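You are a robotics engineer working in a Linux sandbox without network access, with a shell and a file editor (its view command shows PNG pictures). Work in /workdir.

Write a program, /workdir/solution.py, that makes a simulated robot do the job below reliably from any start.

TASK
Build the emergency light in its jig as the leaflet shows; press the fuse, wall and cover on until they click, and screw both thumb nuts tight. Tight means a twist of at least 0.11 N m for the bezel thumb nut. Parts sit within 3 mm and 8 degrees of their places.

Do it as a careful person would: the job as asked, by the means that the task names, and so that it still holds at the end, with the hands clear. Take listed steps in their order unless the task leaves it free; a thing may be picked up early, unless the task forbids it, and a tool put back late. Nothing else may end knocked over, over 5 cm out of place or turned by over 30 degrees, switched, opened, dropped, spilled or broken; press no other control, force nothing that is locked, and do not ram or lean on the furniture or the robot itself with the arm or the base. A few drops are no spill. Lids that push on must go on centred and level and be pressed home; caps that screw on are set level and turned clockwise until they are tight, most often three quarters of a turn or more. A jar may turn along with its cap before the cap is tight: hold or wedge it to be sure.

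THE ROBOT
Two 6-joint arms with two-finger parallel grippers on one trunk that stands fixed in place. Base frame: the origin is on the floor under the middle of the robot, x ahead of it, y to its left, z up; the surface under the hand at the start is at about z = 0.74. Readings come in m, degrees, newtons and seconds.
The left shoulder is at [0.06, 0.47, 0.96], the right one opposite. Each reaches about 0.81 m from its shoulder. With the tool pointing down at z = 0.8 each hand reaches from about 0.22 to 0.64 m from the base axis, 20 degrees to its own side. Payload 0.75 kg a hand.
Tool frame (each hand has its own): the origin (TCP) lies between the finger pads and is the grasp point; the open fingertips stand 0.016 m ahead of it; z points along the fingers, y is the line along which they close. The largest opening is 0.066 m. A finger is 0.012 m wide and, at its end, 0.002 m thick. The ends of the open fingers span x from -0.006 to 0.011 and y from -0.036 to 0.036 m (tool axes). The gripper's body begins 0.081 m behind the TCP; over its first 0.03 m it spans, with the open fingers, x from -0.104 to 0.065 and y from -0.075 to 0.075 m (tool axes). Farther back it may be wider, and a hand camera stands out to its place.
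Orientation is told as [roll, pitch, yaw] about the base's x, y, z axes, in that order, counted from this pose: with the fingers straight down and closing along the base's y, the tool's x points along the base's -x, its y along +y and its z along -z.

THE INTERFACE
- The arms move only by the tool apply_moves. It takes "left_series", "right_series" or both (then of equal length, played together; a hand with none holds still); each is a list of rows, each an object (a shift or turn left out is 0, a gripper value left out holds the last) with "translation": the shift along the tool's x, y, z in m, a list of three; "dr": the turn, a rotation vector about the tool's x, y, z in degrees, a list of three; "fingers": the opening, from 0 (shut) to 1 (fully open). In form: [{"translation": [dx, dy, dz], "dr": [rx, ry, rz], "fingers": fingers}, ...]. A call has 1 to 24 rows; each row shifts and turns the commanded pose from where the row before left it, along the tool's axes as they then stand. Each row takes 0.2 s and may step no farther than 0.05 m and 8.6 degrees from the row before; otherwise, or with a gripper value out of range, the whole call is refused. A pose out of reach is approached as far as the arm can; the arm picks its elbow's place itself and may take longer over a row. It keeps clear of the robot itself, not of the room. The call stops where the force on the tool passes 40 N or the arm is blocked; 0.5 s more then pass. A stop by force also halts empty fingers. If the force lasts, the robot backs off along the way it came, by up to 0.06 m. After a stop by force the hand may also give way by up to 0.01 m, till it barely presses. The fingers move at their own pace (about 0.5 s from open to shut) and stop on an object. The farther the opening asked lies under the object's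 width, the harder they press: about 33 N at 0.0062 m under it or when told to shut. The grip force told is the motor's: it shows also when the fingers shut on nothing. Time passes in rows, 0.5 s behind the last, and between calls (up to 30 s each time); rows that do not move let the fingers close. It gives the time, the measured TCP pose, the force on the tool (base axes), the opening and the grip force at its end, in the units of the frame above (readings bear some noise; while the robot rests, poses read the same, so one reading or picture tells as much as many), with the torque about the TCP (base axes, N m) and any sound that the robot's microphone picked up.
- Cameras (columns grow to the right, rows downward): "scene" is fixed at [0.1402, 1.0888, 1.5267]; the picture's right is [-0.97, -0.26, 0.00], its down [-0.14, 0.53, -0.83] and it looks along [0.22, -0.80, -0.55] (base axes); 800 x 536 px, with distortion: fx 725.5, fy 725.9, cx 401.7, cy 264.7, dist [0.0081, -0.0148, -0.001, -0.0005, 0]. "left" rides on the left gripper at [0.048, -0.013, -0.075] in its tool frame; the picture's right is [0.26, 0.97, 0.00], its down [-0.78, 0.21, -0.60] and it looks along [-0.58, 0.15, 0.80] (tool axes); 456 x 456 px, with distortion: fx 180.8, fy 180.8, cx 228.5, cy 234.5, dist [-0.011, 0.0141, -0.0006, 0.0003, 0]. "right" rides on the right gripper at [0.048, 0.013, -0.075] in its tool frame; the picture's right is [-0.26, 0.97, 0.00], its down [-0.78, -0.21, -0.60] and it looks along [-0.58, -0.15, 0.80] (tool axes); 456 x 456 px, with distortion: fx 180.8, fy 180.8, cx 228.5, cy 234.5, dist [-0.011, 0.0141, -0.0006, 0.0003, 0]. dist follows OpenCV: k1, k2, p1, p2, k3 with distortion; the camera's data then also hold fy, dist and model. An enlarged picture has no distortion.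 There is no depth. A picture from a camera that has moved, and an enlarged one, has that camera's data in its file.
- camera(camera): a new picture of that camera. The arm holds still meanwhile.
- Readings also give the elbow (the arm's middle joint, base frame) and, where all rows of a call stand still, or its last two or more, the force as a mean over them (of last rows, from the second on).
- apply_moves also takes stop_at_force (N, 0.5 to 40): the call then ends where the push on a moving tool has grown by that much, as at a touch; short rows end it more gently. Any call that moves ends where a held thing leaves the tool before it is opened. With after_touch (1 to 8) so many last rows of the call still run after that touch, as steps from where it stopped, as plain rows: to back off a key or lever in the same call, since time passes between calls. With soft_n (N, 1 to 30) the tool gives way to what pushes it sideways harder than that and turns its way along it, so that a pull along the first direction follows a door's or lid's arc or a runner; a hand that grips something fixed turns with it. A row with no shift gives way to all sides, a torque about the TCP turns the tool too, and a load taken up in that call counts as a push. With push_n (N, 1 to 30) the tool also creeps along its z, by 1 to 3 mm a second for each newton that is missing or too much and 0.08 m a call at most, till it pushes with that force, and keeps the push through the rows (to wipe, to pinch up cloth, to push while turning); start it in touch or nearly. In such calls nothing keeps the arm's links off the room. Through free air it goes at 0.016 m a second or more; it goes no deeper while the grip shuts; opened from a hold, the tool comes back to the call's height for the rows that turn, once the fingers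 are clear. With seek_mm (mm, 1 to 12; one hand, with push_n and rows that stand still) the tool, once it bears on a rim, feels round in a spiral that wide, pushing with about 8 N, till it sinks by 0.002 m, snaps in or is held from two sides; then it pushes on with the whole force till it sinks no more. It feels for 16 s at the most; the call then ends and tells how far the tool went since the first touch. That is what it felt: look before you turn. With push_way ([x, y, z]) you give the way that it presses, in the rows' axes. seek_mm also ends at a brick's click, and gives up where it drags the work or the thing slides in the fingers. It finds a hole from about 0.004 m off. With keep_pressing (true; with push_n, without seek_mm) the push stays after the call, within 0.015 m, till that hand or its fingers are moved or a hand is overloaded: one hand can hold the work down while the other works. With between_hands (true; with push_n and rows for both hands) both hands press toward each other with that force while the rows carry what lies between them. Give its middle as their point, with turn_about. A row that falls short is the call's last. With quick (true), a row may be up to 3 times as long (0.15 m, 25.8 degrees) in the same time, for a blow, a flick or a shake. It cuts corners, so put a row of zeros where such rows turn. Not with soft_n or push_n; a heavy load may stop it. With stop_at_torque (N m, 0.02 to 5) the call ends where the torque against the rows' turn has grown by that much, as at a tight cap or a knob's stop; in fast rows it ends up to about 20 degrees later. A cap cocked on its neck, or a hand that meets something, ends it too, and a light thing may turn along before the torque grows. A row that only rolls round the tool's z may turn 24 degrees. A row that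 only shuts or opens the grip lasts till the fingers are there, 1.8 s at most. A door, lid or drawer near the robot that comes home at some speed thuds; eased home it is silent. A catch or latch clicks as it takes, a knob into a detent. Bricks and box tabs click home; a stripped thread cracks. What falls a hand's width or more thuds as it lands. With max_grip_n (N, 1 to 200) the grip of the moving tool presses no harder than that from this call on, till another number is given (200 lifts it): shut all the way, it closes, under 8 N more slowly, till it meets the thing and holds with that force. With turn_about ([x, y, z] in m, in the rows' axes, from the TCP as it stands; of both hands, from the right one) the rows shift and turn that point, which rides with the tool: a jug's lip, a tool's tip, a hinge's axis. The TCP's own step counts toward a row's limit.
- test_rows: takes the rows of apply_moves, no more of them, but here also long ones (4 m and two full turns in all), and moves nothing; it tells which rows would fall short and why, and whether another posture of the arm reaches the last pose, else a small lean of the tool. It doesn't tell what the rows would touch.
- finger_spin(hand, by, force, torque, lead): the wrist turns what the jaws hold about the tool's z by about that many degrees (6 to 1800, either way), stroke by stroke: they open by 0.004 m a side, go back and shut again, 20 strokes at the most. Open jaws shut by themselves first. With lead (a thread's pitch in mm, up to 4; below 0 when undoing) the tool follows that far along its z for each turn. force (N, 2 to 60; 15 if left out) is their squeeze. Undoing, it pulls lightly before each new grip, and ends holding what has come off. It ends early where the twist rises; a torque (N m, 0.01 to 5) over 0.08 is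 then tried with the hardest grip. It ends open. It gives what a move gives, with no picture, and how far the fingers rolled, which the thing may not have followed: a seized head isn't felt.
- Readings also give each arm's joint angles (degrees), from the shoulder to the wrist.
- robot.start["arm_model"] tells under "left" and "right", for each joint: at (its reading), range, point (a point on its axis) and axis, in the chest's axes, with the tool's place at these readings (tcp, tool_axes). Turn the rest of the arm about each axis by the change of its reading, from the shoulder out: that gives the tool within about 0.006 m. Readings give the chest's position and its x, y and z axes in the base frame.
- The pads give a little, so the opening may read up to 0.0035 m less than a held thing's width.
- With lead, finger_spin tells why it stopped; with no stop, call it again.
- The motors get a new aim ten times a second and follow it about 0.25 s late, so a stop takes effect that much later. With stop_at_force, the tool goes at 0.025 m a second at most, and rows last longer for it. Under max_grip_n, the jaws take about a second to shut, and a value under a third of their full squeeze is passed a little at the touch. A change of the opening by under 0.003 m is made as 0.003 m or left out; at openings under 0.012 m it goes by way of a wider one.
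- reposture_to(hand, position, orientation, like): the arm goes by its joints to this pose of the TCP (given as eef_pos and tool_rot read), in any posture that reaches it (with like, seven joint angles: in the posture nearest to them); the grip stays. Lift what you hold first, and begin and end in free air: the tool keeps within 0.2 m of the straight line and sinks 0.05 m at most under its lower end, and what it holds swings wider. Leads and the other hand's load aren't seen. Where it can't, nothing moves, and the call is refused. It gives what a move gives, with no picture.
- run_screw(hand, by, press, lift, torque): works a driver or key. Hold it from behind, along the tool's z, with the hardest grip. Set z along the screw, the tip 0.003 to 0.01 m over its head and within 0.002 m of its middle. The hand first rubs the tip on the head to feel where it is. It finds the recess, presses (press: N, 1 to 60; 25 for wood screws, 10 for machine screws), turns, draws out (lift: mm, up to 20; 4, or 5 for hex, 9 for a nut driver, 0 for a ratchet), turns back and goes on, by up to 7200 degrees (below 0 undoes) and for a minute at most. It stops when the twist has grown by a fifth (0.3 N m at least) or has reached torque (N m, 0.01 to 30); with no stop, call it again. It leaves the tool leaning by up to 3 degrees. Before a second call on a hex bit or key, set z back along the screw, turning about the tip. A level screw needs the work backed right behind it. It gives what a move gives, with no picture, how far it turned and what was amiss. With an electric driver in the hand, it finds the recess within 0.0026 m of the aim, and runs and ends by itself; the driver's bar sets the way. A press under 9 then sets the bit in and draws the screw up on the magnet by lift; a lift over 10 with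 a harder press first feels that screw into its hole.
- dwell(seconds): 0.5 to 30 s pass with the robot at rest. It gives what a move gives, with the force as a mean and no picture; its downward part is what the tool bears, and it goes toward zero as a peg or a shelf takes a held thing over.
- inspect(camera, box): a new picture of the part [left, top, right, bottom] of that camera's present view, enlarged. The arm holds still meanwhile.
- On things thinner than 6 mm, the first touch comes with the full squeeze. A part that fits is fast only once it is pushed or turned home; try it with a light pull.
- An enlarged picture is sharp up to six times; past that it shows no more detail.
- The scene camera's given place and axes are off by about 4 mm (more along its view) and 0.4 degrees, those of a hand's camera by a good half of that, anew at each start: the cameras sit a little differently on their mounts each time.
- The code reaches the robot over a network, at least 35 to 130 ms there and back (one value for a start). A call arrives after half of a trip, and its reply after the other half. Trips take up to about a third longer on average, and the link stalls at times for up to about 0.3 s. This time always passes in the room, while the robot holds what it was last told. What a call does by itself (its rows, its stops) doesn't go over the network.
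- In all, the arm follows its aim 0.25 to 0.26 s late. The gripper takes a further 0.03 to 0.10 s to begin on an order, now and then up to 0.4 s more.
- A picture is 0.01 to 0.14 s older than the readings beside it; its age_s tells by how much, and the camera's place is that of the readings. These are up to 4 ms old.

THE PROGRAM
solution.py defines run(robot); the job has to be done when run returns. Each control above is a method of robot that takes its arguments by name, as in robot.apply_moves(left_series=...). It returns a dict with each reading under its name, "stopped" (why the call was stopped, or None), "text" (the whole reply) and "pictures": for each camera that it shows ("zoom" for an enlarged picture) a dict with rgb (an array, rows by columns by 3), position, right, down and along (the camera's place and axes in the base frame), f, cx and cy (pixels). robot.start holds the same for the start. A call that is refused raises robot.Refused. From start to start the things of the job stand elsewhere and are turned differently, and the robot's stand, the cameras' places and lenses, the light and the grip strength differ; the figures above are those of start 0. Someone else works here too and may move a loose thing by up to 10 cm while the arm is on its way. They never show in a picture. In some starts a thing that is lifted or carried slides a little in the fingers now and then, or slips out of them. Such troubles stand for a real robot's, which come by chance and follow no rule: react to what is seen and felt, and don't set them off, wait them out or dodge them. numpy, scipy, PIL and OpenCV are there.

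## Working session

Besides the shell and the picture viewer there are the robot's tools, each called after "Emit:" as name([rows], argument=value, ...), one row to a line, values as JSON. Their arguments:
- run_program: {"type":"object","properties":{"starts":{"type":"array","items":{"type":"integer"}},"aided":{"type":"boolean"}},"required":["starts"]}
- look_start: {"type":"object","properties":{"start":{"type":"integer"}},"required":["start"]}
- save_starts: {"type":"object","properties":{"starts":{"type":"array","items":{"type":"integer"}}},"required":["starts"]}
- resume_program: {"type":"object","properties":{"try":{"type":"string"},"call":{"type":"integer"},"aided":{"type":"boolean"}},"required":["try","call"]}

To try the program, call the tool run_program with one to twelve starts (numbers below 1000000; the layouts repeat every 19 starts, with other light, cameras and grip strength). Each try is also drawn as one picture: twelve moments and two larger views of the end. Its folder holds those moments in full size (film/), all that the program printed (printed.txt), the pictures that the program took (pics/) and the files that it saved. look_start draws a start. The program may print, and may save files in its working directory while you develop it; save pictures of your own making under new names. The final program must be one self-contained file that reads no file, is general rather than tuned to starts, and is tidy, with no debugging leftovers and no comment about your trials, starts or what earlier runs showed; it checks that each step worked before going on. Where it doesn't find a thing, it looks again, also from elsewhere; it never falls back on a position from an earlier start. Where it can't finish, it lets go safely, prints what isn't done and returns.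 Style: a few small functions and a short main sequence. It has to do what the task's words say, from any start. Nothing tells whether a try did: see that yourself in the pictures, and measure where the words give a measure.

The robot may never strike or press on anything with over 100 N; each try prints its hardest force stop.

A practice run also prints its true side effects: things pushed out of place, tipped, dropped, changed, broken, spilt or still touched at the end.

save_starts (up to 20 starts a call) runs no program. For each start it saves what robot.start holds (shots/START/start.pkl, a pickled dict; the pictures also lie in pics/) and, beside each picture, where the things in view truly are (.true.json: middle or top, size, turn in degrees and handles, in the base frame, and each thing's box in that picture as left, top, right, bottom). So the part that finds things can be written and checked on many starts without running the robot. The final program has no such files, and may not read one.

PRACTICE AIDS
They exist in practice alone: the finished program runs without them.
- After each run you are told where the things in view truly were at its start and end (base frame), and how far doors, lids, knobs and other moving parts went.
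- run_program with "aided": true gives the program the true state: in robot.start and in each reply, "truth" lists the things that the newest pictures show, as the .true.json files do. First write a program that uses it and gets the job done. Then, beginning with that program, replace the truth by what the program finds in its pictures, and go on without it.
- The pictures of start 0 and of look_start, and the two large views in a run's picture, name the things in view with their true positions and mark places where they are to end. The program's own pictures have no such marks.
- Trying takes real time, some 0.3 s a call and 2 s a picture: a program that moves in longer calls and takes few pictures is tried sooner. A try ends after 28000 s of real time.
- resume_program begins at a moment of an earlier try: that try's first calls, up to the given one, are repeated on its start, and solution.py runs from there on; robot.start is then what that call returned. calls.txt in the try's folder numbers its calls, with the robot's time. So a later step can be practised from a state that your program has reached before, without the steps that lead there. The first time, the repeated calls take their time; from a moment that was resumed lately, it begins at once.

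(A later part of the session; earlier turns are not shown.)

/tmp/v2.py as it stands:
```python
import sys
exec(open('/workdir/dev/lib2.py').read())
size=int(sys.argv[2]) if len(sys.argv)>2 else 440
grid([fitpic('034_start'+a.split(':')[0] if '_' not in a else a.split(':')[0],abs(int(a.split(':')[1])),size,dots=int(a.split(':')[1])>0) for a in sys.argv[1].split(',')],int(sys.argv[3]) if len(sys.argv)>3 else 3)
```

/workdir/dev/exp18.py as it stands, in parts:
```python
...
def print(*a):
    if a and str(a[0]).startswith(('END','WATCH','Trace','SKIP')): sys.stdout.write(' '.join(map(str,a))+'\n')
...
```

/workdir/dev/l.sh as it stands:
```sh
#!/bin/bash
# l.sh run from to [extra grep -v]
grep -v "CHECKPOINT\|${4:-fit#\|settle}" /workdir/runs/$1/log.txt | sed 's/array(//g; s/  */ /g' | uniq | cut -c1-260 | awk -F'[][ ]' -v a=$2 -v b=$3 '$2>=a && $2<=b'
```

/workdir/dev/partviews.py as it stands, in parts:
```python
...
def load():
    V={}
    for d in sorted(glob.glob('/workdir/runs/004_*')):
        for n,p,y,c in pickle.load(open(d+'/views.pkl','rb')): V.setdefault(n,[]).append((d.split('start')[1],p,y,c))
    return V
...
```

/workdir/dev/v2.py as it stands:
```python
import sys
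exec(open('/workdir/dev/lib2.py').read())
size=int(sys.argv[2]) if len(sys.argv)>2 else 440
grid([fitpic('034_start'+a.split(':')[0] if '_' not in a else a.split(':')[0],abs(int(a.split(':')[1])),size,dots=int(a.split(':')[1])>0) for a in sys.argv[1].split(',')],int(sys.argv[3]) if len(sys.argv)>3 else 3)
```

```bash
cd /workdir && ls -t dev | head -60 && cat dev/lib.py && grep -l sort_out dev/*.py
```

```text
an19.py
exp24.py
tr.sh
exp23.py
harness.py
an18.py
an17.py
exp22.py
exp21.py
an15.py
an16.py
lib2.py
v2.py
an14.py
exp20.py
exp18.py
exp19.py
exp17.py
exp16.py
exp15.py
exp14.py
exp13.py
exp12.py
exp11.py
l.sh
v.py
t5.py
t9.py
t8.py
an13.py
exp10.py
exp9.py
exp8.py
exp7.py
an12.py
an11.py
an10.py
exp6.py
t7.py
t6.py
exp5.py
exp4.py
exp3.py
mk.sh
t3.py
t2.py
an9.py
an8.py
exp2.py
leaf.py
fing.py
an7.py
an6.py
lib.py
an5.py
an4.py
an3.py
an2.pkl
an2.py
an1.py
import sys,glob,pickle,json,time
for f in ['a_geom','b_vision','c_parts','d_chain']: exec(open(f'/workdir/src/{f}.py').read())
from PIL import Image
np.set_printoptions(precision=2,suppress=True,linewidth=170)
def cam_of(c):
    R=np.c_[c['right'],c['down'],c['along']];u,_,vt=np.linalg.svd(R)
    return pose(*(np.array(c['position'])*1000),rot=u@vt)
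def overlay(view,items,scale=1,gamma=0.7,crop=None,size=None):
    im=(255*(view.rgb/255.)**gamma).astype(np.uint8)
    pts=[]
    for it in items:
        shape,T=it[:2];others=it[2] if len(it)>2 else NOTHING
        P,w=edge_points(view,shape,T,others,most=3000);pts.append(view.pixels(moved(T,P)))
    o=np.zeros(2)
    if crop:
        lo,hi=pts[0].min(0),pts[0].max(0);c=(lo+hi)/2;h=max(hi-lo)/2*crop
        o=c-h;scale=size/(2*h)
        im=cv2.warpAffine(im,np.array([[scale,0,-o[0]*scale],[0,scale,-o[1]*scale]]),(size,size),flags=cv2.INTER_CUBIC)
    elif scale!=1: im=cv2.warpAffine(im,np.array([[scale,0,0],[0,scale,0.]]),tuple((view.size*scale).astype(int)),flags=cv2.INTER_CUBIC)
    im=np.ascontiguousarray(im)
    for uv,col in zip(pts,[(255,0,255),(255,255,0),(0,255,255),(255,128,0)]*5):
        for u in (uv-o)*scale: cv2.circle(im,(int(u[0]*16),int(u[1]*16)),12,col,-1,cv2.LINE_AA,4)
    return im
def grid(ims,cols,out='/tmp/a.png'):
    ims=list(ims)
    while len(ims)%cols: ims.append(ims[0]*0)
    Image.fromarray(np.vstack([np.hstack(ims[i:i+cols]) for i in range(0,len(ims),cols)])).save(out)
def shift_search(view,shape,T,reach,others=NOTHING):
    P,w=edge_points(view,shape,T,others);uv,n=project_edges(view,T,P,w)
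    gx=cv2.Sobel(view.tone,-1,1,0)/4;gy=cv2.Sobel(view.tone,-1,0,1)/4
    a=(gx*gx-gy*gy).sum(2);b=(2*gx*gy).sum(2);m=(gx*gx+gy*gy).sum(2);m=m+8*np.median(m)
    G=cv2.GaussianBlur(np.dstack([a/m,b/m]),(0,0),1.5)
    G=np.pad(G,((reach,reach),(reach,reach),(0,0)));S=0
    for (u,v),(nx,ny) in zip(np.round(uv).astype(int),n):
        S=S+G[v:v+2*reach+1,u:u+2*reach+1]@np.float32([nx*nx-ny*ny,2*nx*ny])
    j,i=np.unravel_index(S.argmax(),S.shape);d=np.array([i,j])-reach
    c=moved(T,P).mean(0);c2=c+np.r_[d*c[2]/view.f,0]
    ax=np.cross(unit(c),unit(c2))
    return twist(np.r_[0,0,0,np.degrees(ax)])@T,S.max()/len(P)
def ortho(view,T,origin,ex,ey,w,h,ppm):
    """picture of the plane through origin (part frame), w x h mm"""
    X,Y=np.meshgrid(np.arange(-w/2,w/2,1/ppm),np.arange(h/2,-h/2,-1/ppm))
    P=np.array(origin)+X[...,None]*np.array(ex)+Y[...,None]*np.array(ey)
    im=cv2.remap((255*(view.rgb/255.)**0.7).astype(np.uint8),view.pixels(moved(T,P)).astype(np.float32),None,cv2.INTER_CUBIC)
    ov=im.copy();st=10 if w>70 else 5
    for x in range(-int(w/2/st)*st,int(w/2)+1,st):
        u=int((x+w/2)*ppm);cv2.line(ov,(u,0),(u,im.shape[0]),(0,0,255),1);cv2.putText(im,str(x),(u+2,10),0,0.35,(0,0,0))
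    for y in range(-int(h/2/st)*st,int(h/2)+1,st):
        v=int((h/2-y)*ppm);cv2.line(ov,(0,v),(im.shape[1],v),(0,0,255),1);cv2.putText(im,str(y),(0,v-2),0,0.35,(0,0,0))
    return cv2.addWeighted(im,0.7,ov,0.3,0)
def scatter(x,y,c=None,title='',w=260,h=220):
    im=np.full((h,w,3),255,np.uint8);x,y=np.array(x,float),np.array(y,float)
    lo=np.array([x.min(),y.min()]);hi=np.array([x.max(),y.max()])+1e-9;f=lambda p:(int(10+(p[0]-lo[0])/(hi[0]-lo[0])*(w-20)),int(h-10-(p[1]-lo[1])/(hi[1]-lo[1])*(h-40)))
    cv2.line(im,f((0,lo[1])),f((0,hi[1])),(200,200,200));cv2.line(im,f((lo[0],0)),f((hi[0],0)),(200,200,200))
    col=cv2.applyColorMap(np.uint8(255-255*(np.array(c)-min(c))/(np.ptp(c)+1e-9)),cv2.COLORMAP_JET)[:,0] if c is not None else np.zeros((len(x),3))
    for p,k in zip(zip(x,y),col): cv2.circle(im,f(p),2,[int(a) for a in k],-1)
    cv2.putText(im,title,(2,10),0,.38,(0,0,0));cv2.putText(im,'x %.2f..%.2f y %.2f..%.2f'%(lo[0],hi[0],lo[1],hi[1]),(2,24),0,.38,(0,0,0));im[:,-1]=0;im[-1]=0
    return im
dev/exp4.py
dev/t8.py
```

```bash
cd /workdir && cat dev/t8.py && cat dev/an19.py | head -40 && python - <<'E'
import pickle
a,t,sh,n,truth=pickle.load(open('runs/034_start21/ck_shots.pkl','rb'))
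print(len(truth)); 
for k,v in list(truth.items())[:40]: print(v)
E
ls shots | head -30; ls runs/034_start21/pics | head
```

```text
# re-sort all surveys and store them
import sys
exec(open('/workdir/dev/t6.py').read().split("if __name__")[0])
QUIET=True
exec(open('/workdir/dev/harness.py').read().split('def checkpoint')[1].split('def restore')[0].join(['def ck2','']))
class S: pass
for s in map(int,sys.argv[1:]):
    b,shots,truth=restore(rundir(s)+'/ck_shots.pkl',None)
    SPY=S();SPY.n=pickle.load(open(rundir(s)+'/ck_shots.pkl','rb'))[3];SPY.truth=truth
    t=time.time();sort_out(b,shots);t=time.time()-t
    os.chdir(rundir(s));ck2('stock',b)
    rows=compare(b,truth);med=np.median([r[1] for r in rows if r[1] is not None],0)
    print(s,round(t),'nests',b.things['nests'].pose[:2,3].round(),round(yaw_of(b.things['nests'].pose)),'med',med.round(1),'missing',[t.name for t in b.things.values() if t.pose is None],'bad',[(k,None if d is None else (d-med).round().tolist(),c[:2].tolist()) for k,d,c,y in rows if d is None or norm((d-med)[:2])>6],flush=True)
exec(open('/workdir/dev/lib2.py').read())
import collections
rng=np.random.default_rng(0)
F=fits_named(lambda name,m,n: name in STEPS and m>0.4 and n>96 and name not in('cover','chassis','wall'))
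by=collections.defaultdict(list)
for f in F:
    if f[0].endswith('23') and f[2]=='relay': by['FALSE relay'].append(f)
    elif f[4]<650 or 'nut' in f[2]: by[f[2].split()[-1]].append(f)
by['FALSE relay']=by['FALSE relay'][:6]+fits_named(lambda name,m,n:name=='relay','041_*')
for kind,L in by.items():
    L=[L[i] for i in rng.permutation(len(L))[:11]]
    R=[]
    for run,k,name,m,n,p in L:
        v,d=loadfit(p); s=KINDS[name.split()[-1]].shape; T=d['pose']
        a=rng.uniform(0,6.28); r=max(s.corners()[:,1].max()+6,16)
        row=[]
        for NF in (0,2.5,4):
            globals()['NF']=NF
            row+=[fit(v,s,T,spread([1,1,.4],[.2,.2,1])).match, fit(v,s,pose(r*np.cos(a),r*np.sin(a))@T,spread([3,3,.4],[.2,.2,3])).match]
        R.append(row)
    R=np.array(R)
    print(kind.ljust(12),' | '.join('true min %.2f med %.2f false med %.2f max %.2f'%(R[:,i].min(),np.median(R[:,i]),np.median(R[:,i+1]),R[:,i+1].max()) +(' truemax %.2f'%R[:,i].max() if 'FALSE' in kind else '') for i in (0,2,4)),flush=True)
16
{'name': 'light chassis', 'centre': [0.296, 0.3, 0.759], 'size': [0.138, 0.077, 0.03], 'yaw': -90.0, 'tilt': 0, 'foot_top_z': [0.744, 0.774], 'call': 92}
{'name': 'heat sink', 'centre': [0.286, 0.154, 0.754], 'size': [0.084, 0.044, 0.02], 'yaw': -90.0, 'tilt': 0, 'foot_top_z': [0.744, 0.764], 'call': 92}
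{'name': 'lamp lens', 'centre': [0.362, 0.154, 0.75], 'size': [0.084, 0.044, 0.013], 'yaw': -90.0, 'tilt': 0, 'foot_top_z': [0.744, 0.757], 'call': 92}
{'name': 'reflector cup', 'centre': [0.44, 0.186, 0.756], 'size': [0.039, 0.039, 0.024], 'yaw': -90.0, 'tilt': 0, 'foot_top_z': [0.744, 0.768], 'call': 92}
{'name': 'led module', 'centre': [0.592, 0.258, 0.748], 'size': [0.024, 0.024, 0.016], 'yaw': -44.0, 'tilt': 0, 'foot_top_z': [0.74, 0.756], 'call': 92}
{'name': 'reflector cup', 'centre': [0.296, 0.049, 0.752], 'size': [0.039, 0.039, 0.024], 'yaw': -41.0, 'tilt': 0, 'foot_top_z': [0.74, 0.764], 'call': 92}
{'name': 'led module', 'centre': [0.519, 0.201, 0.752], 'size': [0.024, 0.024, 0.016], 'yaw': 152.0, 'tilt': 0, 'foot_top_z': [0.744, 0.76], 'call': 92}
{'name': 'lens bezel', 'centre': [0.498, -0.353, 0.75], 'size': [0.13, 0.052, 0.012], 'yaw': 8.0, 'tilt': 0, 'foot_top_z': [0.744, 0.756], 'call': 92}
{'name': 'red battery contact', 'centre': [0.357, -0.196, 0.763], 'size': [0.014, 0.019, 0.038], 'yaw': -90.0, 'tilt': 0, 'foot_top_z': [0.744, 0.782], 'call': 92}
{'name': 'black battery contact', 'centre': [0.289, -0.196, 0.763], 'size': [0.014, 0.019, 0.038], 'yaw': -90.0, 'tilt': 0, 'foot_top_z': [0.744, 0.782], 'call': 92}
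{'name': 'changeover relay', 'centre': [0.296, -0.253, 0.762], 'size': [0.028, 0.027, 0.037], 'yaw': -90.0, 'tilt': 0, 'foot_top_z': [0.744, 0.781], 'call': 92}
{'name': 'charger board', 'centre': [0.36, -0.253, 0.757], 'size': [0.034, 0.01, 0.026], 'yaw': -90.0, 'tilt': 0, 'foot_top_z': [0.744, 0.77], 'call': 92}
{'name': 'capacitor', 'centre': [0.296, -0.31, 0.757], 'size': [0.016, 0.016, 0.026], 'yaw': -90.0, 'tilt': 0, 'foot_top_z': [0.744, 0.77], 'call': 92}
{'name': 'switch panel', 'centre': [0.44, -0.216, 0.761], 'size': [0.034, 0.026, 0.034], 'yaw': -90.0, 'tilt': 0, 'foot_top_z': [0.744, 0.778], 'call': 92}
{'name': 'socket panel', 'centre': [0.437, -0.288, 0.761], 'size': [0.034, 0.018, 0.034], 'yaw': -90.0, 'tilt': 0, 'foot_top_z': [0.744, 0.778], 'call': 92}
{'name': 'housing wall', 'centre': [0.404, 0.3, 0.772], 'size': [0.138, 0.077, 0.056], 'yaw': -90.0, 'tilt': 0, 'foot_top_z': [0.744, 0.8], 'call': 92}
0
1
10
11
12
13
14
15
16
17
18
2
3
4
5
6
7
8
9
000_left.json
000_left.png
000_right.json
000_right.png
000_scene.json
000_scene.png
006_zoom.json
006_zoom.png
008_zoom.json
008_zoom.png
```

```bash
cd /workdir && cat dev/t6.py; ls shots/2; python - <<'E'
import json
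for t in json.load(open('shots/2/'+[f for f in __import__('os').listdir('shots/2') if 'scene' in f and 'true' in f][0])) if False else []: print(t)
E
ls shots/2/* | head -20
```

```text
exec(open('/workdir/dev/lib2.py').read())
NAMES={'light chassis':'chassis','heat sink':'sink','lamp lens':'lens','reflector cup':'cup','led module':'led','lens bezel':'bezel','red battery contact':'red contact','black battery contact':'black contact','changeover relay':'relay','charger board':'board','capacitor':'capacitor','switch panel':'switch','socket panel':'socket','housing wall':'wall','lamp cover':'cover','cartridge fuse':'fuse','bezel thumb nut':'nut','light jig':'jig'}
def rundir(s): return '/workdir/runs/%s_start%d'%('013' if 1<=s<=9 else '014',s)
def compare(b,truth,verbose=False):
    rows=[]
    for (n,c),t in truth.items():
        if n not in NAMES: continue
        k=NAMES[n];c=np.array(c)*1000
        cand=[x for x in b.things.values() if x.name.endswith(k) and x.pose is not None]
        if not cand: rows.append((k,None,c,None));continue
        x=min(cand,key=lambda x:norm(x.pose[:2,3]-c[:2]))
        mid=moved(x.pose,(x.corners.min(0)+x.corners.max(0))/2)
        rows.append((k,mid-c,c,wrap((yaw_of(x.pose)-t['turn'] if 'turn' in t else 0)*360/x.kind.period)*x.kind.period/360 if x.kind.period>15 else 0))
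    return rows
if __name__=='__main__':
  for s in range(19):
    b,_,truth=restore(rundir(s)+'/ck_stock.pkl',None)
    if s==0: print(list(truth.values())[0], {k[0] for k in truth})
    rows=compare(b,truth)
    med=np.median([r[1] for r in rows if r[1] is not None],0)
    j=b.things['jig'].pose;l=inv(j)@b.things['leaflet'].pose
    print(s,'jig',j[:2,3].round(),round(yaw_of(j)),'leaf',l[:2,3].round(),round(yaw_of(l)),'med',med.round(1),'missing',[t.name for t in b.things.values() if t.pose is None],'bad',[(k,None if d is None else (d-med).round().tolist(),c[:2].tolist()) for k,d,c,y in rows if d is None or norm((d-med)[:2])>6])
pics
start.pkl
shots/2/start.pkl

shots/2/pics:
000_left.json
000_left.png
000_left.true.json
000_right.json
000_right.png
000_right.true.json
000_scene.json
000_scene.png
000_scene.true.json
```

```bash
cd /workdir && for r in runs/034_*; do echo "== $r $(tail -2 $r/printed.txt | tr '\n' ' ' | cut -c1-200)"; grep -h "MISHAP\|DROPPED\|left the tool" $r/log.txt | cut -c1-150 | sed 's/^\[\([0-9]*\) [0-9]*\]/\1/' | head -12; done
```

```text
== runs/034_start19 WATCHDOG END calls 2464 clock 4657.2 real 4801 cpu 332 
651 MISHAP the left nut does not sit in its place
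681 MISHAP the left nut does not sit in its place
711 MISHAP the left nut does not sit in its place
807 MISHAP the right nut does not sit in its place
951 MISHAP the left nut does not get tight
1176 MISHAP the left nut does not get tight
1328 MISHAP the left nut does not get tight
1334 MISHAP the left nut is not where it was
1452 MISHAP the left nut does not get tight
1574 MISHAP the left nut does not get tight
1728 MISHAP the right nut does not get tight
1875 MISHAP the right nut does not get tight
== runs/034_start21 SKIP ['tight right nut'] END calls 1587 clock 2988.5 real 4498 cpu 304 
135 MISHAP the chassis does not go in
166 MISHAP the chassis does not go in
581 MISHAP the left cup does not sit in its place
727 MISHAP the right nut does not sit in its place
984 MISHAP the right nut does not get tight
1104 MISHAP the right nut does not get tight
1223 MISHAP the right nut does not get tight
1342 MISHAP the right nut does not get tight
1461 MISHAP the right nut does not get tight
1582 MISHAP the right nut does not get tight
== runs/034_start23 SKIP ['relay', 'cover'] END calls 706 clock 1127.9 real 1973 cpu 248 
213 MISHAP the fingers missed the relay
226 MISHAP the fingers missed the relay
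240 MISHAP the fingers missed the relay
255 MISHAP the fingers missed the relay
268 MISHAP the fingers missed the relay
280 MISHAP the fingers missed the relay
518 MISHAP the cover does not go in
553 MISHAP the cover does not go in
588 MISHAP the cover does not go in
627 MISHAP the cover does not go in
665 MISHAP the cover does not go in
704 MISHAP the cover does not go in
== runs/034_start24 SKIP ['tight left nut'] END calls 1484 clock 2678.6 real 4298 cpu 294 
348 MISHAP the fingers missed the switch
360 MISHAP the fingers missed the switch
608 MISHAP the lens does not sit in its place
840 MISHAP the left nut does not get tight
856 TEXT apply_moves ['stopped in row 16 (left hand): the held thing left the tool; the commanded pose is now the measured one'] None
856 MISHAP the left arm stopped: stopped in row 16 (left hand): the held thing left the tool; the commanded pose is now the measured one
978 MISHAP the left nut does not get tight
1099 MISHAP the left nut does not get tight
1220 MISHAP the left nut does not get tight
1340 MISHAP the left nut does not get tight
== runs/034_start27 SKIP ['cover'] END calls 517 clock 819.5 real 1519 cpu 197 
136 MISHAP the chassis does not go in
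508 MISHAP the cover is not where it was
== runs/034_start28 SKIP ['cover'] END calls 626 clock 1021.4 real 1936 cpu 227 
445 MISHAP the cover does not go in
484 MISHAP the cover does not go in
521 MISHAP the cover does not go in
556 MISHAP the cover does not go in
590 MISHAP the cover does not go in
624 MISHAP the cover does not go in
== runs/034_start29 SKIP [] END calls 1034 clock 1738.9 real 2919 cpu 281 
377 MISHAP the fingers missed the switch
456 MISHAP the cover does not go in
495 MISHAP the cover does not go in
534 MISHAP the cover does not go in
== runs/034_start31 SKIP ['cover'] END calls 609 clock 992.8 real 1936 cpu 227 
422 MISHAP the cover does not go in
459 MISHAP the cover does not go in
493 MISHAP the cover does not go in
531 MISHAP the cover does not go in
569 MISHAP the cover does not go in
607 MISHAP the cover does not go in
== runs/034_start32 SKIP [] END calls 1086 clock 1894.1 real 3061 cpu 275 
556 MISHAP the right led does not go in
593 MISHAP the right led does not go in
631 MISHAP the right led does not go in
646 MISHAP the right led does not sit in its place
== runs/034_start34 WATCHDOG END calls 1794 clock 3140.7 real 4801 cpu 333 
99 MISHAP no arm can bring the chassis to its place
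707 MISHAP the lens does not sit in its place
966 MISHAP the left nut does not get tight
1116 MISHAP the left nut does not get tight
1276 MISHAP the left nut does not get tight
1424 MISHAP the left nut does not get tight
1579 MISHAP the left nut does not get tight
1730 MISHAP the left nut does not get tight
== runs/034_start35 SKIP ['left nut'] END calls 928 clock 1520.1 real 2613 cpu 274 
474 MISHAP the left led does not sit in its place
671 MISHAP the left nut does not sit in its place
716 MISHAP the left nut does not go in
744 MISHAP the left nut does not sit in its place
756 MISHAP the fingers missed the left nut
776 MISHAP the fingers missed the left nut
789 MISHAP the fingers missed the left nut
== runs/034_start37 SKIP [] END calls 927 clock 1621.0 real 2691 cpu 259 
```

```bash
cd /workdir && grep -h "TEXT" runs/034_*/log.txt | sed 's/^\[[0-9 ]*\] //; s/[0-9.]\+/N/g' | sort | uniq -c | sort -rn | head -30 | cut -c1-330
```

```text
     32 TEXT apply_moves ['heard: snap'] 'snap'
      1 TEXT apply_moves ['stopped in row N (left hand): the held thing left the tool; the commanded pose is now the measured one'] None
      1 TEXT apply_moves ['heard: thud'] 'thud'
      1 TEXT apply_moves ['heard: pop'] 'pop'
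```

```bash
cd /workdir && for s in 19 21 24 29 32 34 37; do echo "== $s"; grep "stroke \|STROKES\|MISHAP.*nut\|RESULT.*nut" runs/034_start$s/log.txt | python -c "
import sys,re
out='';k=0
for l in sys.stdin:
    if 'STROKES' in l:
        k+=1
        out+='\n  '+' '.join(l.split()[2:10])+' %.0f: '%float(l.split()[-1])
    elif 'stroke' in l:
        p=l.split();n=int(p[3])
        if n%2 and k<=4: out+='%.2f/%s '%(float(p[5]),p[7])
    elif 'RESULT' in l: out+='\n '+re.sub(' +',' ',l.strip())
print(out[:2300])
"; done
```

```text
== 19

 [651 1065] RESULT left nut [ 0.36 -0.66 3.31 -0.4 0.36 -1.06] False
 [681 1110] RESULT left nut [-0.02 -0.2 5.2 -0.51 0.28 0.05] False
 [711 1149] RESULT left nut [-1.35 -0.63 5.64 0.33 0.77 0.88] False
 [763 1228] RESULT left nut [ 0.26 -0.2 0.21 -0.15 -0.16 0.01] False
 [807 1298] RESULT right nut [ 0.67 -0.6 3.54 0.47 0.04 -0.15] False
 [833 1330] RESULT right nut [ 0.19 -0.05 0.36 0.02 0.2 0.01] False
  STROKES left nut left cost 3.6 lean 20 120: 0.09/2.8 0.07/2.7 0.06/2.4 0.06/2.2 0.05/1.8 0.07/1.5 0.06/1.4 0.09/1.7 0.07/1.6 0.07/1.6 0.01/1.4 0.02/1.1 
  STROKES left nut left cost 9.4 lean 40 60: 0.11/2.1 0.08/2.2 0.13/2.1 0.08/2.0 0.09/1.9 0.11/2.0 0.14/2.0 0.10/2.0 0.12/1.7 0.13/2.1 0.11/1.7 0.11/1.3 0.12/1.7 0.08/1.8 0.10/2.3 0.14/2.5 0.10/2.7 0.09/2.8 0.09/2.8 0.10/3.1 0.15/3.5 0.09/3.5 0.15/3.6 0.05/3.5 
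  STROKES left nut left cost 4.8 lean 25 90: 0.06/1.6 0.08/1.5 0.05/1.1 0.08/1.3 0.08/1.7 0.09/2.0 0.04/2.3 0.07/2.3 0.05/2.3 0.06/2.1 0.03/1.7 0.09/1.2 0.05/1.1 0.06/0.6 0.09/0.5 
  STROKES left nut left cost 4.4 lean 15 120: 
  STROKES left nut left cost 4.4 lean 15 120: 
  STROKES left nut left cost 4.1 lean 25 120: 
  STROKES right nut right cost 4.4 lean 25 90: 
  STROKES right nut right cost 4.8 lean 25 90: 
  STROKES right nut right cost 5.2 lean 25 90: 
  STROKES right nut right cost 5.4 lean 30 90: 
  STROKES right nut right cost 5.0 lean 30 90: 
  STROKES right nut right cost 4.9 lean 30 90: 
== 21

 [704 1154] RESULT left nut [-0.55 -0.5 0.76 0.32 -0.61 0.01] False
 [727 1187] RESULT right nut [-0.11 0.31 3.95 0.38 -0.31 0.16] False
 [756 1224] RESULT right nut [-0.53 0.27 1.2 0.15 -0.37 -0. ] False
  STROKES left nut left cost 3.5 lean 20 120: 0.06/6.1 0.10/5.7 0.08/5.4 0.12/4.9 0.07/4.3 0.08/3.9 0.09/3.3 0.09/2.7 0.08/2.3 0.34/1.8 0.29/1.6 
  STROKES right nut right cost 3.1 lean 10 120: -0.01/7.3 0.06/6.9 0.03/6.5 0.03/6.0 0.03/5.4 0.06/4.9 0.06/4.3 0.04/3.9 0.05/3.4 0.22/3.0 0.28/2.7 0.28/2.6 
  STROKES right nut right cost 3.1 lean 10 120: 0.27/2.6 0.31/2.5 0.21/2.5 0.22/2.5 0.30/2.5 0.26/2.5 0.26/2.5 0.31/2.4 0.28/2.5 0.28/2.5 0.23/2.4 0.24/2.3 
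  STROKES right nut right cost 3.1 lean 10 120: 0.22/2.7 0.23/2.6 0.22/2.4 0.22/2.4 0.23/2.5 0.22/2.3 0.27/2.5 0.27/2.5 0.28/2.5 0.29/2.5 0.30/2.5 0.30/2.4 
  STROKES right nut right cost 3.1 lean 10 120: 
  STROKES right nut right cost 3.1 lean 10 120: 
  STROKES right nut right cost 3.1 lean 10 120: 
== 24

 [689 1058] RESULT left nut [-0.24 -0.25 2.28 0.22 -0.29 0.03] False
 [724 1111] RESULT right nut [-0.21 -0.12 0.92 0.25 -0.01 0.01] False
  STROKES left nut left cost 3.4 lean 20 120: 0.11/7.2 0.11/6.7 0.11/6.4 0.11/6.0 0.05/5.5 0.10/4.9 0.12/4.5 0.12/3.8 0.11/3.3 0.33/2.9 0.31/2.7 0.29/2.6 
  STROKES left nut left cost 3.4 lean 20 120: 
  STROKES left nut left cost 3.4 lean 20 120: 0.31/2.7 0.28/2.7 0.30/2.4 0.36/2.2 0.36/2.5 0.34/2.5 0.32/2.6 0.27/2.5 0.28/2.5 0.24/2.6 0.25/2.7 0.28/2.5 
  STROKES left nut left cost 3.4 lean 20 120: 0.30/2.4 0.29/2.6 0.36/2.5 0.29/2.6 0.30/2.6 0.36/2.5 0.35/2.5 0.31/2.5 0.31/2.4 0.31/2.5 0.27/2.5 0.32/2.6 
  STROKES left nut left cost 3.4 lean 20 120: 
  STROKES left nut left cost 3.4 lean 20 120: 
  STROKES right nut right cost 4.6 lean 25 90: 
== 29

 [790 1239] RESULT left nut [-0.55 0.19 0.64 -0.84 -0.56 0. ] False
 [811 1270] RESULT right nut [-0.69 0.89 1.24 -0.89 -0.51 0.01] False
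  STROKES left nut left cost 3.1 lean 10 120: 0.06/4.5 0.02/4.1 0.05/3.7 0.02/3.1 0.08/2.6 0.05/2.2 0.04/1.6 0.00/1.0 0.02/0.6 0.22/0.1 0.30/0.1 
  STROKES right nut right cost 3.2 lean 15 120: 0.07/5.7 -0.01/5.4 0.04/5.4 0.06/4.6 0.07/4.0 0.07/4.0 0.09/3.0 0.06/2.5 0.06/1.9 0.24/1.4 0.31/1.2 
== 32

 [808 1334] RESULT left nut [-0.29 0.04 0.83 0.06 -0.23 0.01] False
 [832 1370] RESULT right nut [-0.09 0.12 0.45 0. 0.04 0.02] False
  STROKES left nut right cost 4.9 lean 30 90: 0.12/5.5 0.08/5.1 0.12/4.7 0.12/4.4 0.09/3.9 0.10/3.4 0.13/3.0 0.16/3.0 0.12/2.5 0.12/2.1 0.13/1.6 0.11/1.2 0.26/1.0 0.29/0.9 
  STROKES right nut right cost 3.1 lean 10 120: 0.08/5.3 0.07/4.8 0.03/4.5 0.07/4.0 0.08/3.4 0.05/2.9 0.02/2.4 0.07/1.8 0.08/1.3 0.30/0.8 0.26/0.6 
== 34

 [790 1307] RESULT left nut [-0.23 -0.17 0.88 0.05 -0.01 0.01] False
 [817 1349] RESULT right nut [-0.22 0.05 1. 0.2 -0.23 0.01] False
  STROKES left nut right cost 4.5 lean 25 90: 0.09/7.1 0.05/6.9 0.09/6.5 0.07/6.0 0.10/5.7 0.07/5.4 0.11/4.9 0.11/4.7 0.09/4.1 0.11/3.7 0.05/3.4 0.08/3.0 0.25/2.6 0.32/2.5 0.27/2.3 
  STROKES left nut right cost 4.4 lean 25 90: 0.25/2.2 0.25/2.2 0.23/2.2 0.19/2.4 0.19/2.2 0.24/2.4 0.25/2.2 0.31/2.1 0.25/2.2 0.34/2.3 0.25/2.2 0.27/2.4 0.29/2.5 0.27/2.5 0.26/2.5 
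  STROKES left nut right cost 4.4 lean 25 90: 0.22/2.4 0.22/2.5 0.27/2.6 0.25/2.3 0.26/2.4 0.25/2.3 0.24/2.3 0.28/2.4 0.31/2.3 0.28/2.3 0.29/2.4 0.24/2.4 0.30/2.4 0.30/2.5 0.32/2.3 
  STROKES left nut right cost 4.4 lean 25 90: 0.30/2.5 0.27/2.6 0.28/2.4 0.27/2.4 0.31/2.4 0.25/2.4 0.25/2.4 0.27/2.3 0.20/2.2 0.25/2.5 0.25/2.4 0.25/2.3 0.20/2.5 0.21/2.5 0.20/2.5 
  STROKES left nut right cost 4.5 lean 25 90: 
  STROKES left nut right cost 4.5 lean 25 90: 
  STROKES right nut right cost 3.1 lean 10 120: 
== 37

 [654 1090] RESULT left nut [ 0.11 -0.46 0.45 0.13 0. 0. ] False
 [675 1120] RESULT right nut [ 0.1 0.08 0.26 0.05 0.14 -0.01] False
  STROKES left nut left cost 3.3 lean 15 120: 0.13/5.3 0.09/4.8 0.07/4.4 0.06/3.9 0.06/3.7 0.06/3.1 0.04/2.3 0.06/2.0 0.06/1.5 0.31/1.2 0.32/0.8 
  STROKES right nut right cost 4.7 lean 25 90: 0.08/5.2 0.06/4.7 0.03/4.2 0.10/3.8 0.00/3.5 0.09/3.0 0.10/2.8 0.06/2.5 0.08/1.8 0.07/1.5 0.09/1.0 0.07/0.7 0.25/0.4 0.30/0.1 
```

```bash
cd /workdir && dev/l.sh 034_start19 625 880 "settle\|    at" | cut -c1-210 | head -120
```

```text
[626 1028] down 35.8 [-1.59 0.35 1.52 0.12 0.17 0.23]
[628 1029] fit#247 left nut m=0.94 n=358 d=[ 0.02 -0.13 0.37 0.05 0.04 0.17]
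[629 1030] gripped left nut gap 16.5 width 17.8 slip [-0.23 0.99 -2. -0.33 -0.44 -0.33] 32.5
[632 1036] fit#248 work m=0.00 n=0 d=[0. 0. 0. 0. 0. 0.]
[632 1036] fit#249 held left nut m=0.90 n=150 d=[ 0.68 0.68 -0.44 2.36 0.6 0.04]
[632 1036] held [0.82, 0.9] [ 0.68 0.68 -0.44 2.36 0.6 0.04]
[635 1040] fit#250 work m=0.00 n=0 d=[0. 0. 0. 0. 0. 0.]
[635 1040] fit#251 held left nut m=0.91 n=142 d=[-0.04 0.04 0. 0.17 -0.03 0. ]
[635 1040] held [0.91, 0.91] [-0.2 0.1 0.07 0.33 -0.05 0.01]
[638 1043] fit#252 work m=0.00 n=0 d=[ 0. 0. 0. 0. -0. 0.]
[638 1043] fit#253 held left nut m=0.94 n=238 d=[-0.14 0.07 0.08 0.04 -0.07 0.02]
[638 1043] held [0.94, 0.94] [-0.45 0.13 0.22 0.04 -0.06 0.2 ]
[642 1050] fit#254 work m=0.00 n=0 d=[ 0. 0. 0. 0. -0. 0.]
[642 1050] fit#255 held left nut m=0.94 n=241 d=[-0.13 0.02 0.06 -0.08 0.01 0.02]
[642 1050] held [0.94, 0.94] [-0.33 0.05 0.15 -0.1 0.02 0.18]
[647 1060] TEXT apply_moves ['heard: pop'] 'pop'
[647 1060] INSERT left nut 1.8848726263615845 attempt 1
[651 1065] fit#256 work m=0.00 n=0 d=[ 0. 0. 0. 0. -0. 0.]
[651 1065] fit#257 seated left nut m=0.91 n=354 d=[ 0.36 -0.66 3.31 -0.4 0.36 -1.06]
[651 1065] seated [(0.44, [-0.21, -0.09, -0.03, -0.47, -0.63, -0. ])), (0.9, [ 0.33, -0.49, 3.22, -0.11, 0.16, -0.04])), (0.91, [ 0.36, -0.66, 3.31, -0.4 , 0.36, -1.06]))]
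[651 1065] truth None ([474., 20., 767.]), 'yaw', -90.0, 'tilt', 0, [0.752, 0.782])
[651 1065] RESULT left nut [ 0.36 -0.66 3.31 -0.4 0.36 -1.06] False
[651 1065] MISHAP the left nut does not sit in its place
[654 1069] PLAN left nut left cost 0.7 direct 0.7 lean 15 grasp [0. 0. 9.29] 0 to [480.07 73.24 883.04] -45 stretch [546, 543] room [[8, 8], [8, 8]]
[657 1077] fit#258 left nut m=0.82 n=347 d=[ 1.21 -0.21 0.42 -0.04 0.01 0.09]
[659 1078] fit#259 left nut m=0.85 n=392 d=[-0.48 0.12 -0.19 -0.03 0.04 0.02]
[660 1080] down 35.8 [ 0.81 2.13 -0.04 -0.21 0.08 -0.38]
[662 1081] fit#260 left nut m=0.88 n=406 d=[ 0.42 -0.18 0.2 0. 0.06 0.01]
[663 1083] gripped left nut gap 16.3 width 17.8 slip [-0.63 0.58 -0.72 -0.32 0.2 0.34] 32.9
[666 1085] fit#261 work m=0.37 n=291 d=[-0.94 5.46 0.86 0.11 -0.04 -1.78]
[666 1085] fit#262 held left nut m=0.85 n=173 d=[-1.34 -0.01 -0.13 0.7 6.47 0. ]
[666 1085] held [0.58, 0.85] [-1.34 -0.01 -0.13 0.7 6.47 0. ]
[668 1088] fit#263 work m=0.40 n=44 d=[0.3 0.37 0.23 0.01 0. 0.02]
[668 1088] fit#264 held left nut m=0.85 n=273 d=[-0.63 0.06 0.12 0.21 2.56 -0.01]
[668 1088] held [0.85, 0.9] [-1.34 0.06 0.39 0.34 3.83 0.01]
[672 1095] fit#265 work m=0.62 n=39 d=[ 0.19 -0.73 -0.15 -0.04 -0.03 0.01]
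[672 1095] fit#266 held left nut m=0.85 n=247 d=[-0.43 -0.01 0.07 -0.03 1.2 0. ]
[672 1095] held [0.85, 0.87] [-0.93 -0.08 0.3 -0.11 1.9 0.03]
[677 1105] INSERT left nut 3.5555441995901447 attempt 1
[681 1110] fit#267 work m=0.44 n=35 d=[ 0.81 -0.59 0.11 -0.06 -0.03 -0.09]
[681 1110] fit#268 seated left nut m=0.84 n=370 d=[-0.02 -0.2 5.2 -0.51 0.28 0.05]
[681 1110] seated [(0.44, [ 0.21, -0.07, -0.16, 0.18, 0.09, 0.01])), (0.84, [-0.02, -0.2 , 5.2 , -0.51, 0.28, 0.05])), (0.84, [-0.06, -0.05, 5.06, -0.35, 0.64, 1.84]))]
[681 1110] truth None ([474., 20., 767.]), 'yaw', -90.0, 'tilt', 0, [0.752, 0.782])
[681 1110] RESULT left nut [-0.02 -0.2 5.2 -0.51 0.28 0.05] False
[681 1110] MISHAP the left nut does not sit in its place
[684 1114] PLAN left nut left cost 0.7 direct 0.7 lean 15 grasp [0. 0. 9.29] 0 to [486.01 72.63 885.04] -47 stretch [552, 548] room [[8, 8], [8, 8]]
[686 1117] fit#269 left nut m=0.79 n=337 d=[ 0.18 -0.24 0.19 -0. 0.01 0.05]
[688 1119] fit#270 left nut m=0.86 n=383 d=[-0.21 0.38 0.11 -0.03 0.1 -0.3 ]
[691 1122] down 35.8 [ 0.63 -2.84 3.31 -0.59 -0.34 0.14]
[695 1126] fit#271 left nut m=0.89 n=405 d=[-0.03 -0.26 -0.24 -0.02 0.04 0.01]
[696 1127] gripped left nut gap 16.3 width 17.8 slip [-0.37 -0.34 1.36 -0.15 -0.25 -0.02] 32.8
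[700 1131] fit#272 work m=0.38 n=228 d=[ 0.97 -1.19 0.08 0.02 -0.07 -2.09]
[700 1131] fit#273 held left nut m=0.86 n=183 d=[-0.23 -0.22 -0.52 0.09 0.29 -0.03]
[700 1131] held [0.86, 0.87] [ 0.01 -0.23 -0.88 -0.02 0.46 -0.05]
[702 1133] fit#274 work m=0.61 n=45 d=[ 0.21 0.36 0.19 0.01 -0.03 0.01]
[702 1133] fit#275 held left nut m=0.92 n=303 d=[ 0. 0.02 0.05 -0.01 -0.06 0.01]
[702 1133] held [0.92, 0.92] [-0.03 0.02 0.11 0.01 -0.08 0.04]
[707 1144] INSERT left nut 3.9280078841542263 attempt 0
[711 1149] fit#276 work m=0.51 n=78 d=[ 0.39 0.01 0.11 -0.01 -0.02 -0.03]
[711 1149] fit#277 seated left nut m=0.84 n=356 d=[-1.35 -0.63 5.64 0.33 0.77 0.88]
[711 1149] seated [(0.44, [ 0.08, 0.26, 0.32, 0.13, -0.19, -0.02])), (0.81, [-0.68, -0.47, 5.12, 0. , -0.6 , -0. ])), (0.84, [-1.35, -0.63, 5.64, 0.33, 0.77, 0.88]))]
[711 1149] truth None ([474., 20., 767.]), 'yaw', -90.0, 'tilt', 0, [0.752, 0.782])
[711 1149] RESULT left nut [-1.35 -0.63 5.64 0.33 0.77 0.88] False
[711 1149] MISHAP the left nut does not sit in its place
[714 1154] PLAN left nut left cost 0.7 direct 0.7 lean 15 grasp [0. 0. 9.29] 0 to [487.2 71.02 884.34] -49 stretch [551, 550] room [[8, 8], [8, 8]]
[716 1156] fit#278 left nut m=0.77 n=331 d=[-0.07 -0.17 0.42 -0.23 0.15 -0.01]
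[718 1158] fit#279 left nut m=0.86 n=382 d=[-0.16 0.11 -0.06 -0.21 0.09 -0.11]
[721 1162] down 35.8 [ 2.23 -0.53 4.45 -0.18 -0.63 0.01]
[723 1162] fit#280 left nut m=0.88 n=409 d=[-0.11 -0.04 0.21 -0.09 0.06 0.01]
[724 1164] gripped left nut gap 16.3 width 17.8 slip [-0.24 -0.33 -0.96 0.16 -0.15 -0.36] 32.9
[728 1168] fit#281 work m=0.31 n=276 d=[ 1.68 4.88 -0.77 0.09 -0.03 -0.4 ]
[728 1168] fit#282 held left nut m=0.84 n=180 d=[-0.69 -0.09 0.02 0.43 5.06 0. ]
[728 1168] held [0.75, 0.84] [-0.69 -0.09 0.02 0.43 5.06 0. ]
[730 1171] fit#283 work m=0.37 n=34 d=[-0.66 0.17 -0.13 0.01 0.01 0.07]
[730 1171] fit#284 held left nut m=0.86 n=298 d=[-0.54 0.08 0.2 0.19 1.67 -0. ]
[730 1171] held [0.86, 0.88] [-1.23 0.12 0.6 0.5 2.52 -0.04]
[733 1177] fit#285 work m=0.37 n=41 d=[ 0.27 -0.56 -0.12 -0.01 0. -0.01]
[733 1177] fit#286 held left nut m=0.89 n=282 d=[-1.44 -0.12 0.27 -0.32 4.5 -0.08]
[733 1177] held [0.82, 0.89] [-1.44 -0.12 0.27 -0.32 4.5 -0.08]
[737 1184] fit#287 work m=0.46 n=32 d=[ 0.36 -0.35 0.03 -0.03 -0. -0.04]
[737 1184] fit#288 held left nut m=0.87 n=281 d=[-1.26 -0.22 0.11 -0.86 4.89 -0.04]
[737 1184] held [0.8, 0.87] [-1.26 -0.22 0.11 -0.86 4.89 -0.04]
[741 1191] fit#289 work m=0.47 n=31 d=[ 0.17 0.28 0.19 0. 0. -0. ]
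[741 1191] fit#290 held left nut m=0.90 n=262 d=[-1.39 -0.13 0.21 -0.44 4.86 0.06]
[741 1191] held [0.8, 0.9] [-1.39 -0.13 0.21 -0.44 4.86 0.06]
[745 1198] fit#291 work m=0.00 n=0 d=[-0. 0. 0. -0. 0. 0.]
[745 1198] fit#292 held left nut m=0.91 n=267 d=[-1.02 -0.08 0.05 -0.26 4.15 0.02]
[745 1198] held [0.83, 0.91] [-1.02 -0.08 0.05 -0.26 4.15 0.02]
[749 1205] fit#293 work m=0.00 n=0 d=[-0. 0. 0. -0. 0. 0.]
[749 1205] fit#294 held left nut m=0.92 n=252 d=[-0.66 -0. -0.16 -0.21 4.39 -0.01]
[749 1205] held [0.86, 0.92] [-0.66 -0. -0.16 -0.21 4.39 -0.01]
[753 1212] fit#295 work m=0.00 n=0 d=[-0. 0. 0. -0. 0. 0.]
[753 1212] fit#296 held left nut m=0.92 n=216 d=[-1.34 0. 0.07 0.2 5.34 0.07]
[753 1212] held [0.81, 0.92] [-1.34 0. 0.07 0.2 5.34 0.07]
[757 1218] fit#297 work m=0.00 n=0 d=[-0. 0. 0. -0. 0. 0.]
[757 1218] fit#298 held left nut m=0.90 n=247 d=[-0.12 0.06 -0. 0.08 0.21 -0.02]
[757 1218] held [0.9, 0.9] [-0.3 0.06 0.03 0.17 0.35 -0.03]
[759 1224] INSERT left nut 0.4261144672535693 attempt 7
[763 1228] fit#299 work m=0.00 n=0 d=[-0. 0. 0. -0. 0. 0.]
[763 1228] fit#300 seated left nut m=0.53 n=323 d=[ 0.26 -0.2 0.21 -0.15 -0.16 0.01]
[763 1228] seated [(0.53, [ 0.26, -0.2 , 0.21, -0.15, -0.16, 0.01])), (0.56, [ 0.08, 0.61, 11.71, -1.23, 0.82, 0.02])), (0.56, [-0.57, -2.22, 1.12, -1.72, -0.75, 0.77]))]
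[763 1228] truth None ([474., 20., 767.]), 'yaw', -90.0, 'tilt', 0, [0.752, 0.782])
[763 1228] RESULT left nut [ 0.26 -0.2 0.21 -0.15 -0.16 0.01] False
[763 1228] PLAN right nut right cost 1.1 direct 1.1 lean 15 grasp [0. 0. 9.29] 0 to [482.73 -43.03 883.63] 40 stretch [336, 567] room [[8, 8], [8, 8]]
[767 1237] fit#301 right nut m=0.89 n=341 d=[-3.73 0.74 0.38 0.01 -0.05 0.65]
[769 1239] fit#302 right nut m=0.91 n=387 d=[-0.19 -0.17 0.31 0.03 -0.03 -0.36]
[772 1242] down 35.8 [ 1.4 0.39 2.36 0.34 -0.15 -0.1 ]
[776 1246] fit#303 right nut m=0.91 n=406 d=[-0.19 0.16 0.12 0. 0.04 -0.14]
[777 1247] gripped right nut gap 16.3 width 17.8 slip [ 0.84 -1.99 0.29 -0.17 -0.08 0.75] 32.9
[780 1252] fit#304 work m=0.42 n=171 d=[-4.63 -5.76 -0.33 -0.23 0.18 2.17]
[780 1252] fit#305 held right nut m=0.87 n=200 d=[-0.25 0.08 -0.32 -0.29 0.12 -0.02]
[780 1252] held [0.87, 0.87] [-0.22 -0.01 -0.41 -0.59 0.28 -0.05]
[782 1254] fit#306 work m=0.64 n=66 d=[ 0.02 -0.31 -0.02 -0.05 -0.01 0.22]
[782 1254] fit#307 held right nut m=0.90 n=303 d=[-0.12 -0.01 0.1 -0.12 0.2 -0.01]
[782 1254] held [0.9, 0.91] [-0.28 -0.03 0.25 -0.29 0.31 -0.11]
[786 1261] fit#308 work m=0.64 n=85 d=[-0.45 0.33 0.05 0.01 0.12 -0.25]
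[786 1261] fit#309 held right nut m=0.90 n=284 d=[-0.07 -0.04 0.05 -0.13 0.08 -0. ]
[786 1261] held [0.9, 0.9] [-0.19 -0.08 0.15 -0.31 0.21 -0.07]
[790 1268] fit#310 work m=0.70 n=50 d=[ 0.16 -0.09 -0.07 -0.01 -0. 0.11]
[790 1268] fit#311 held right nut m=0.92 n=319 d=[-0.06 -0. 0.05 0. 0.12 0.01]
```

```bash
cd /workdir && export OMP_NUM_THREADS=1 OPENBLAS_NUM_THREADS=1 && timeout 100 python dev/v2.py 19:248,19:252,19:257,19:261,19:263,19:268,19:300,19:304,19:308 400 3
```

```text
(no output)
```

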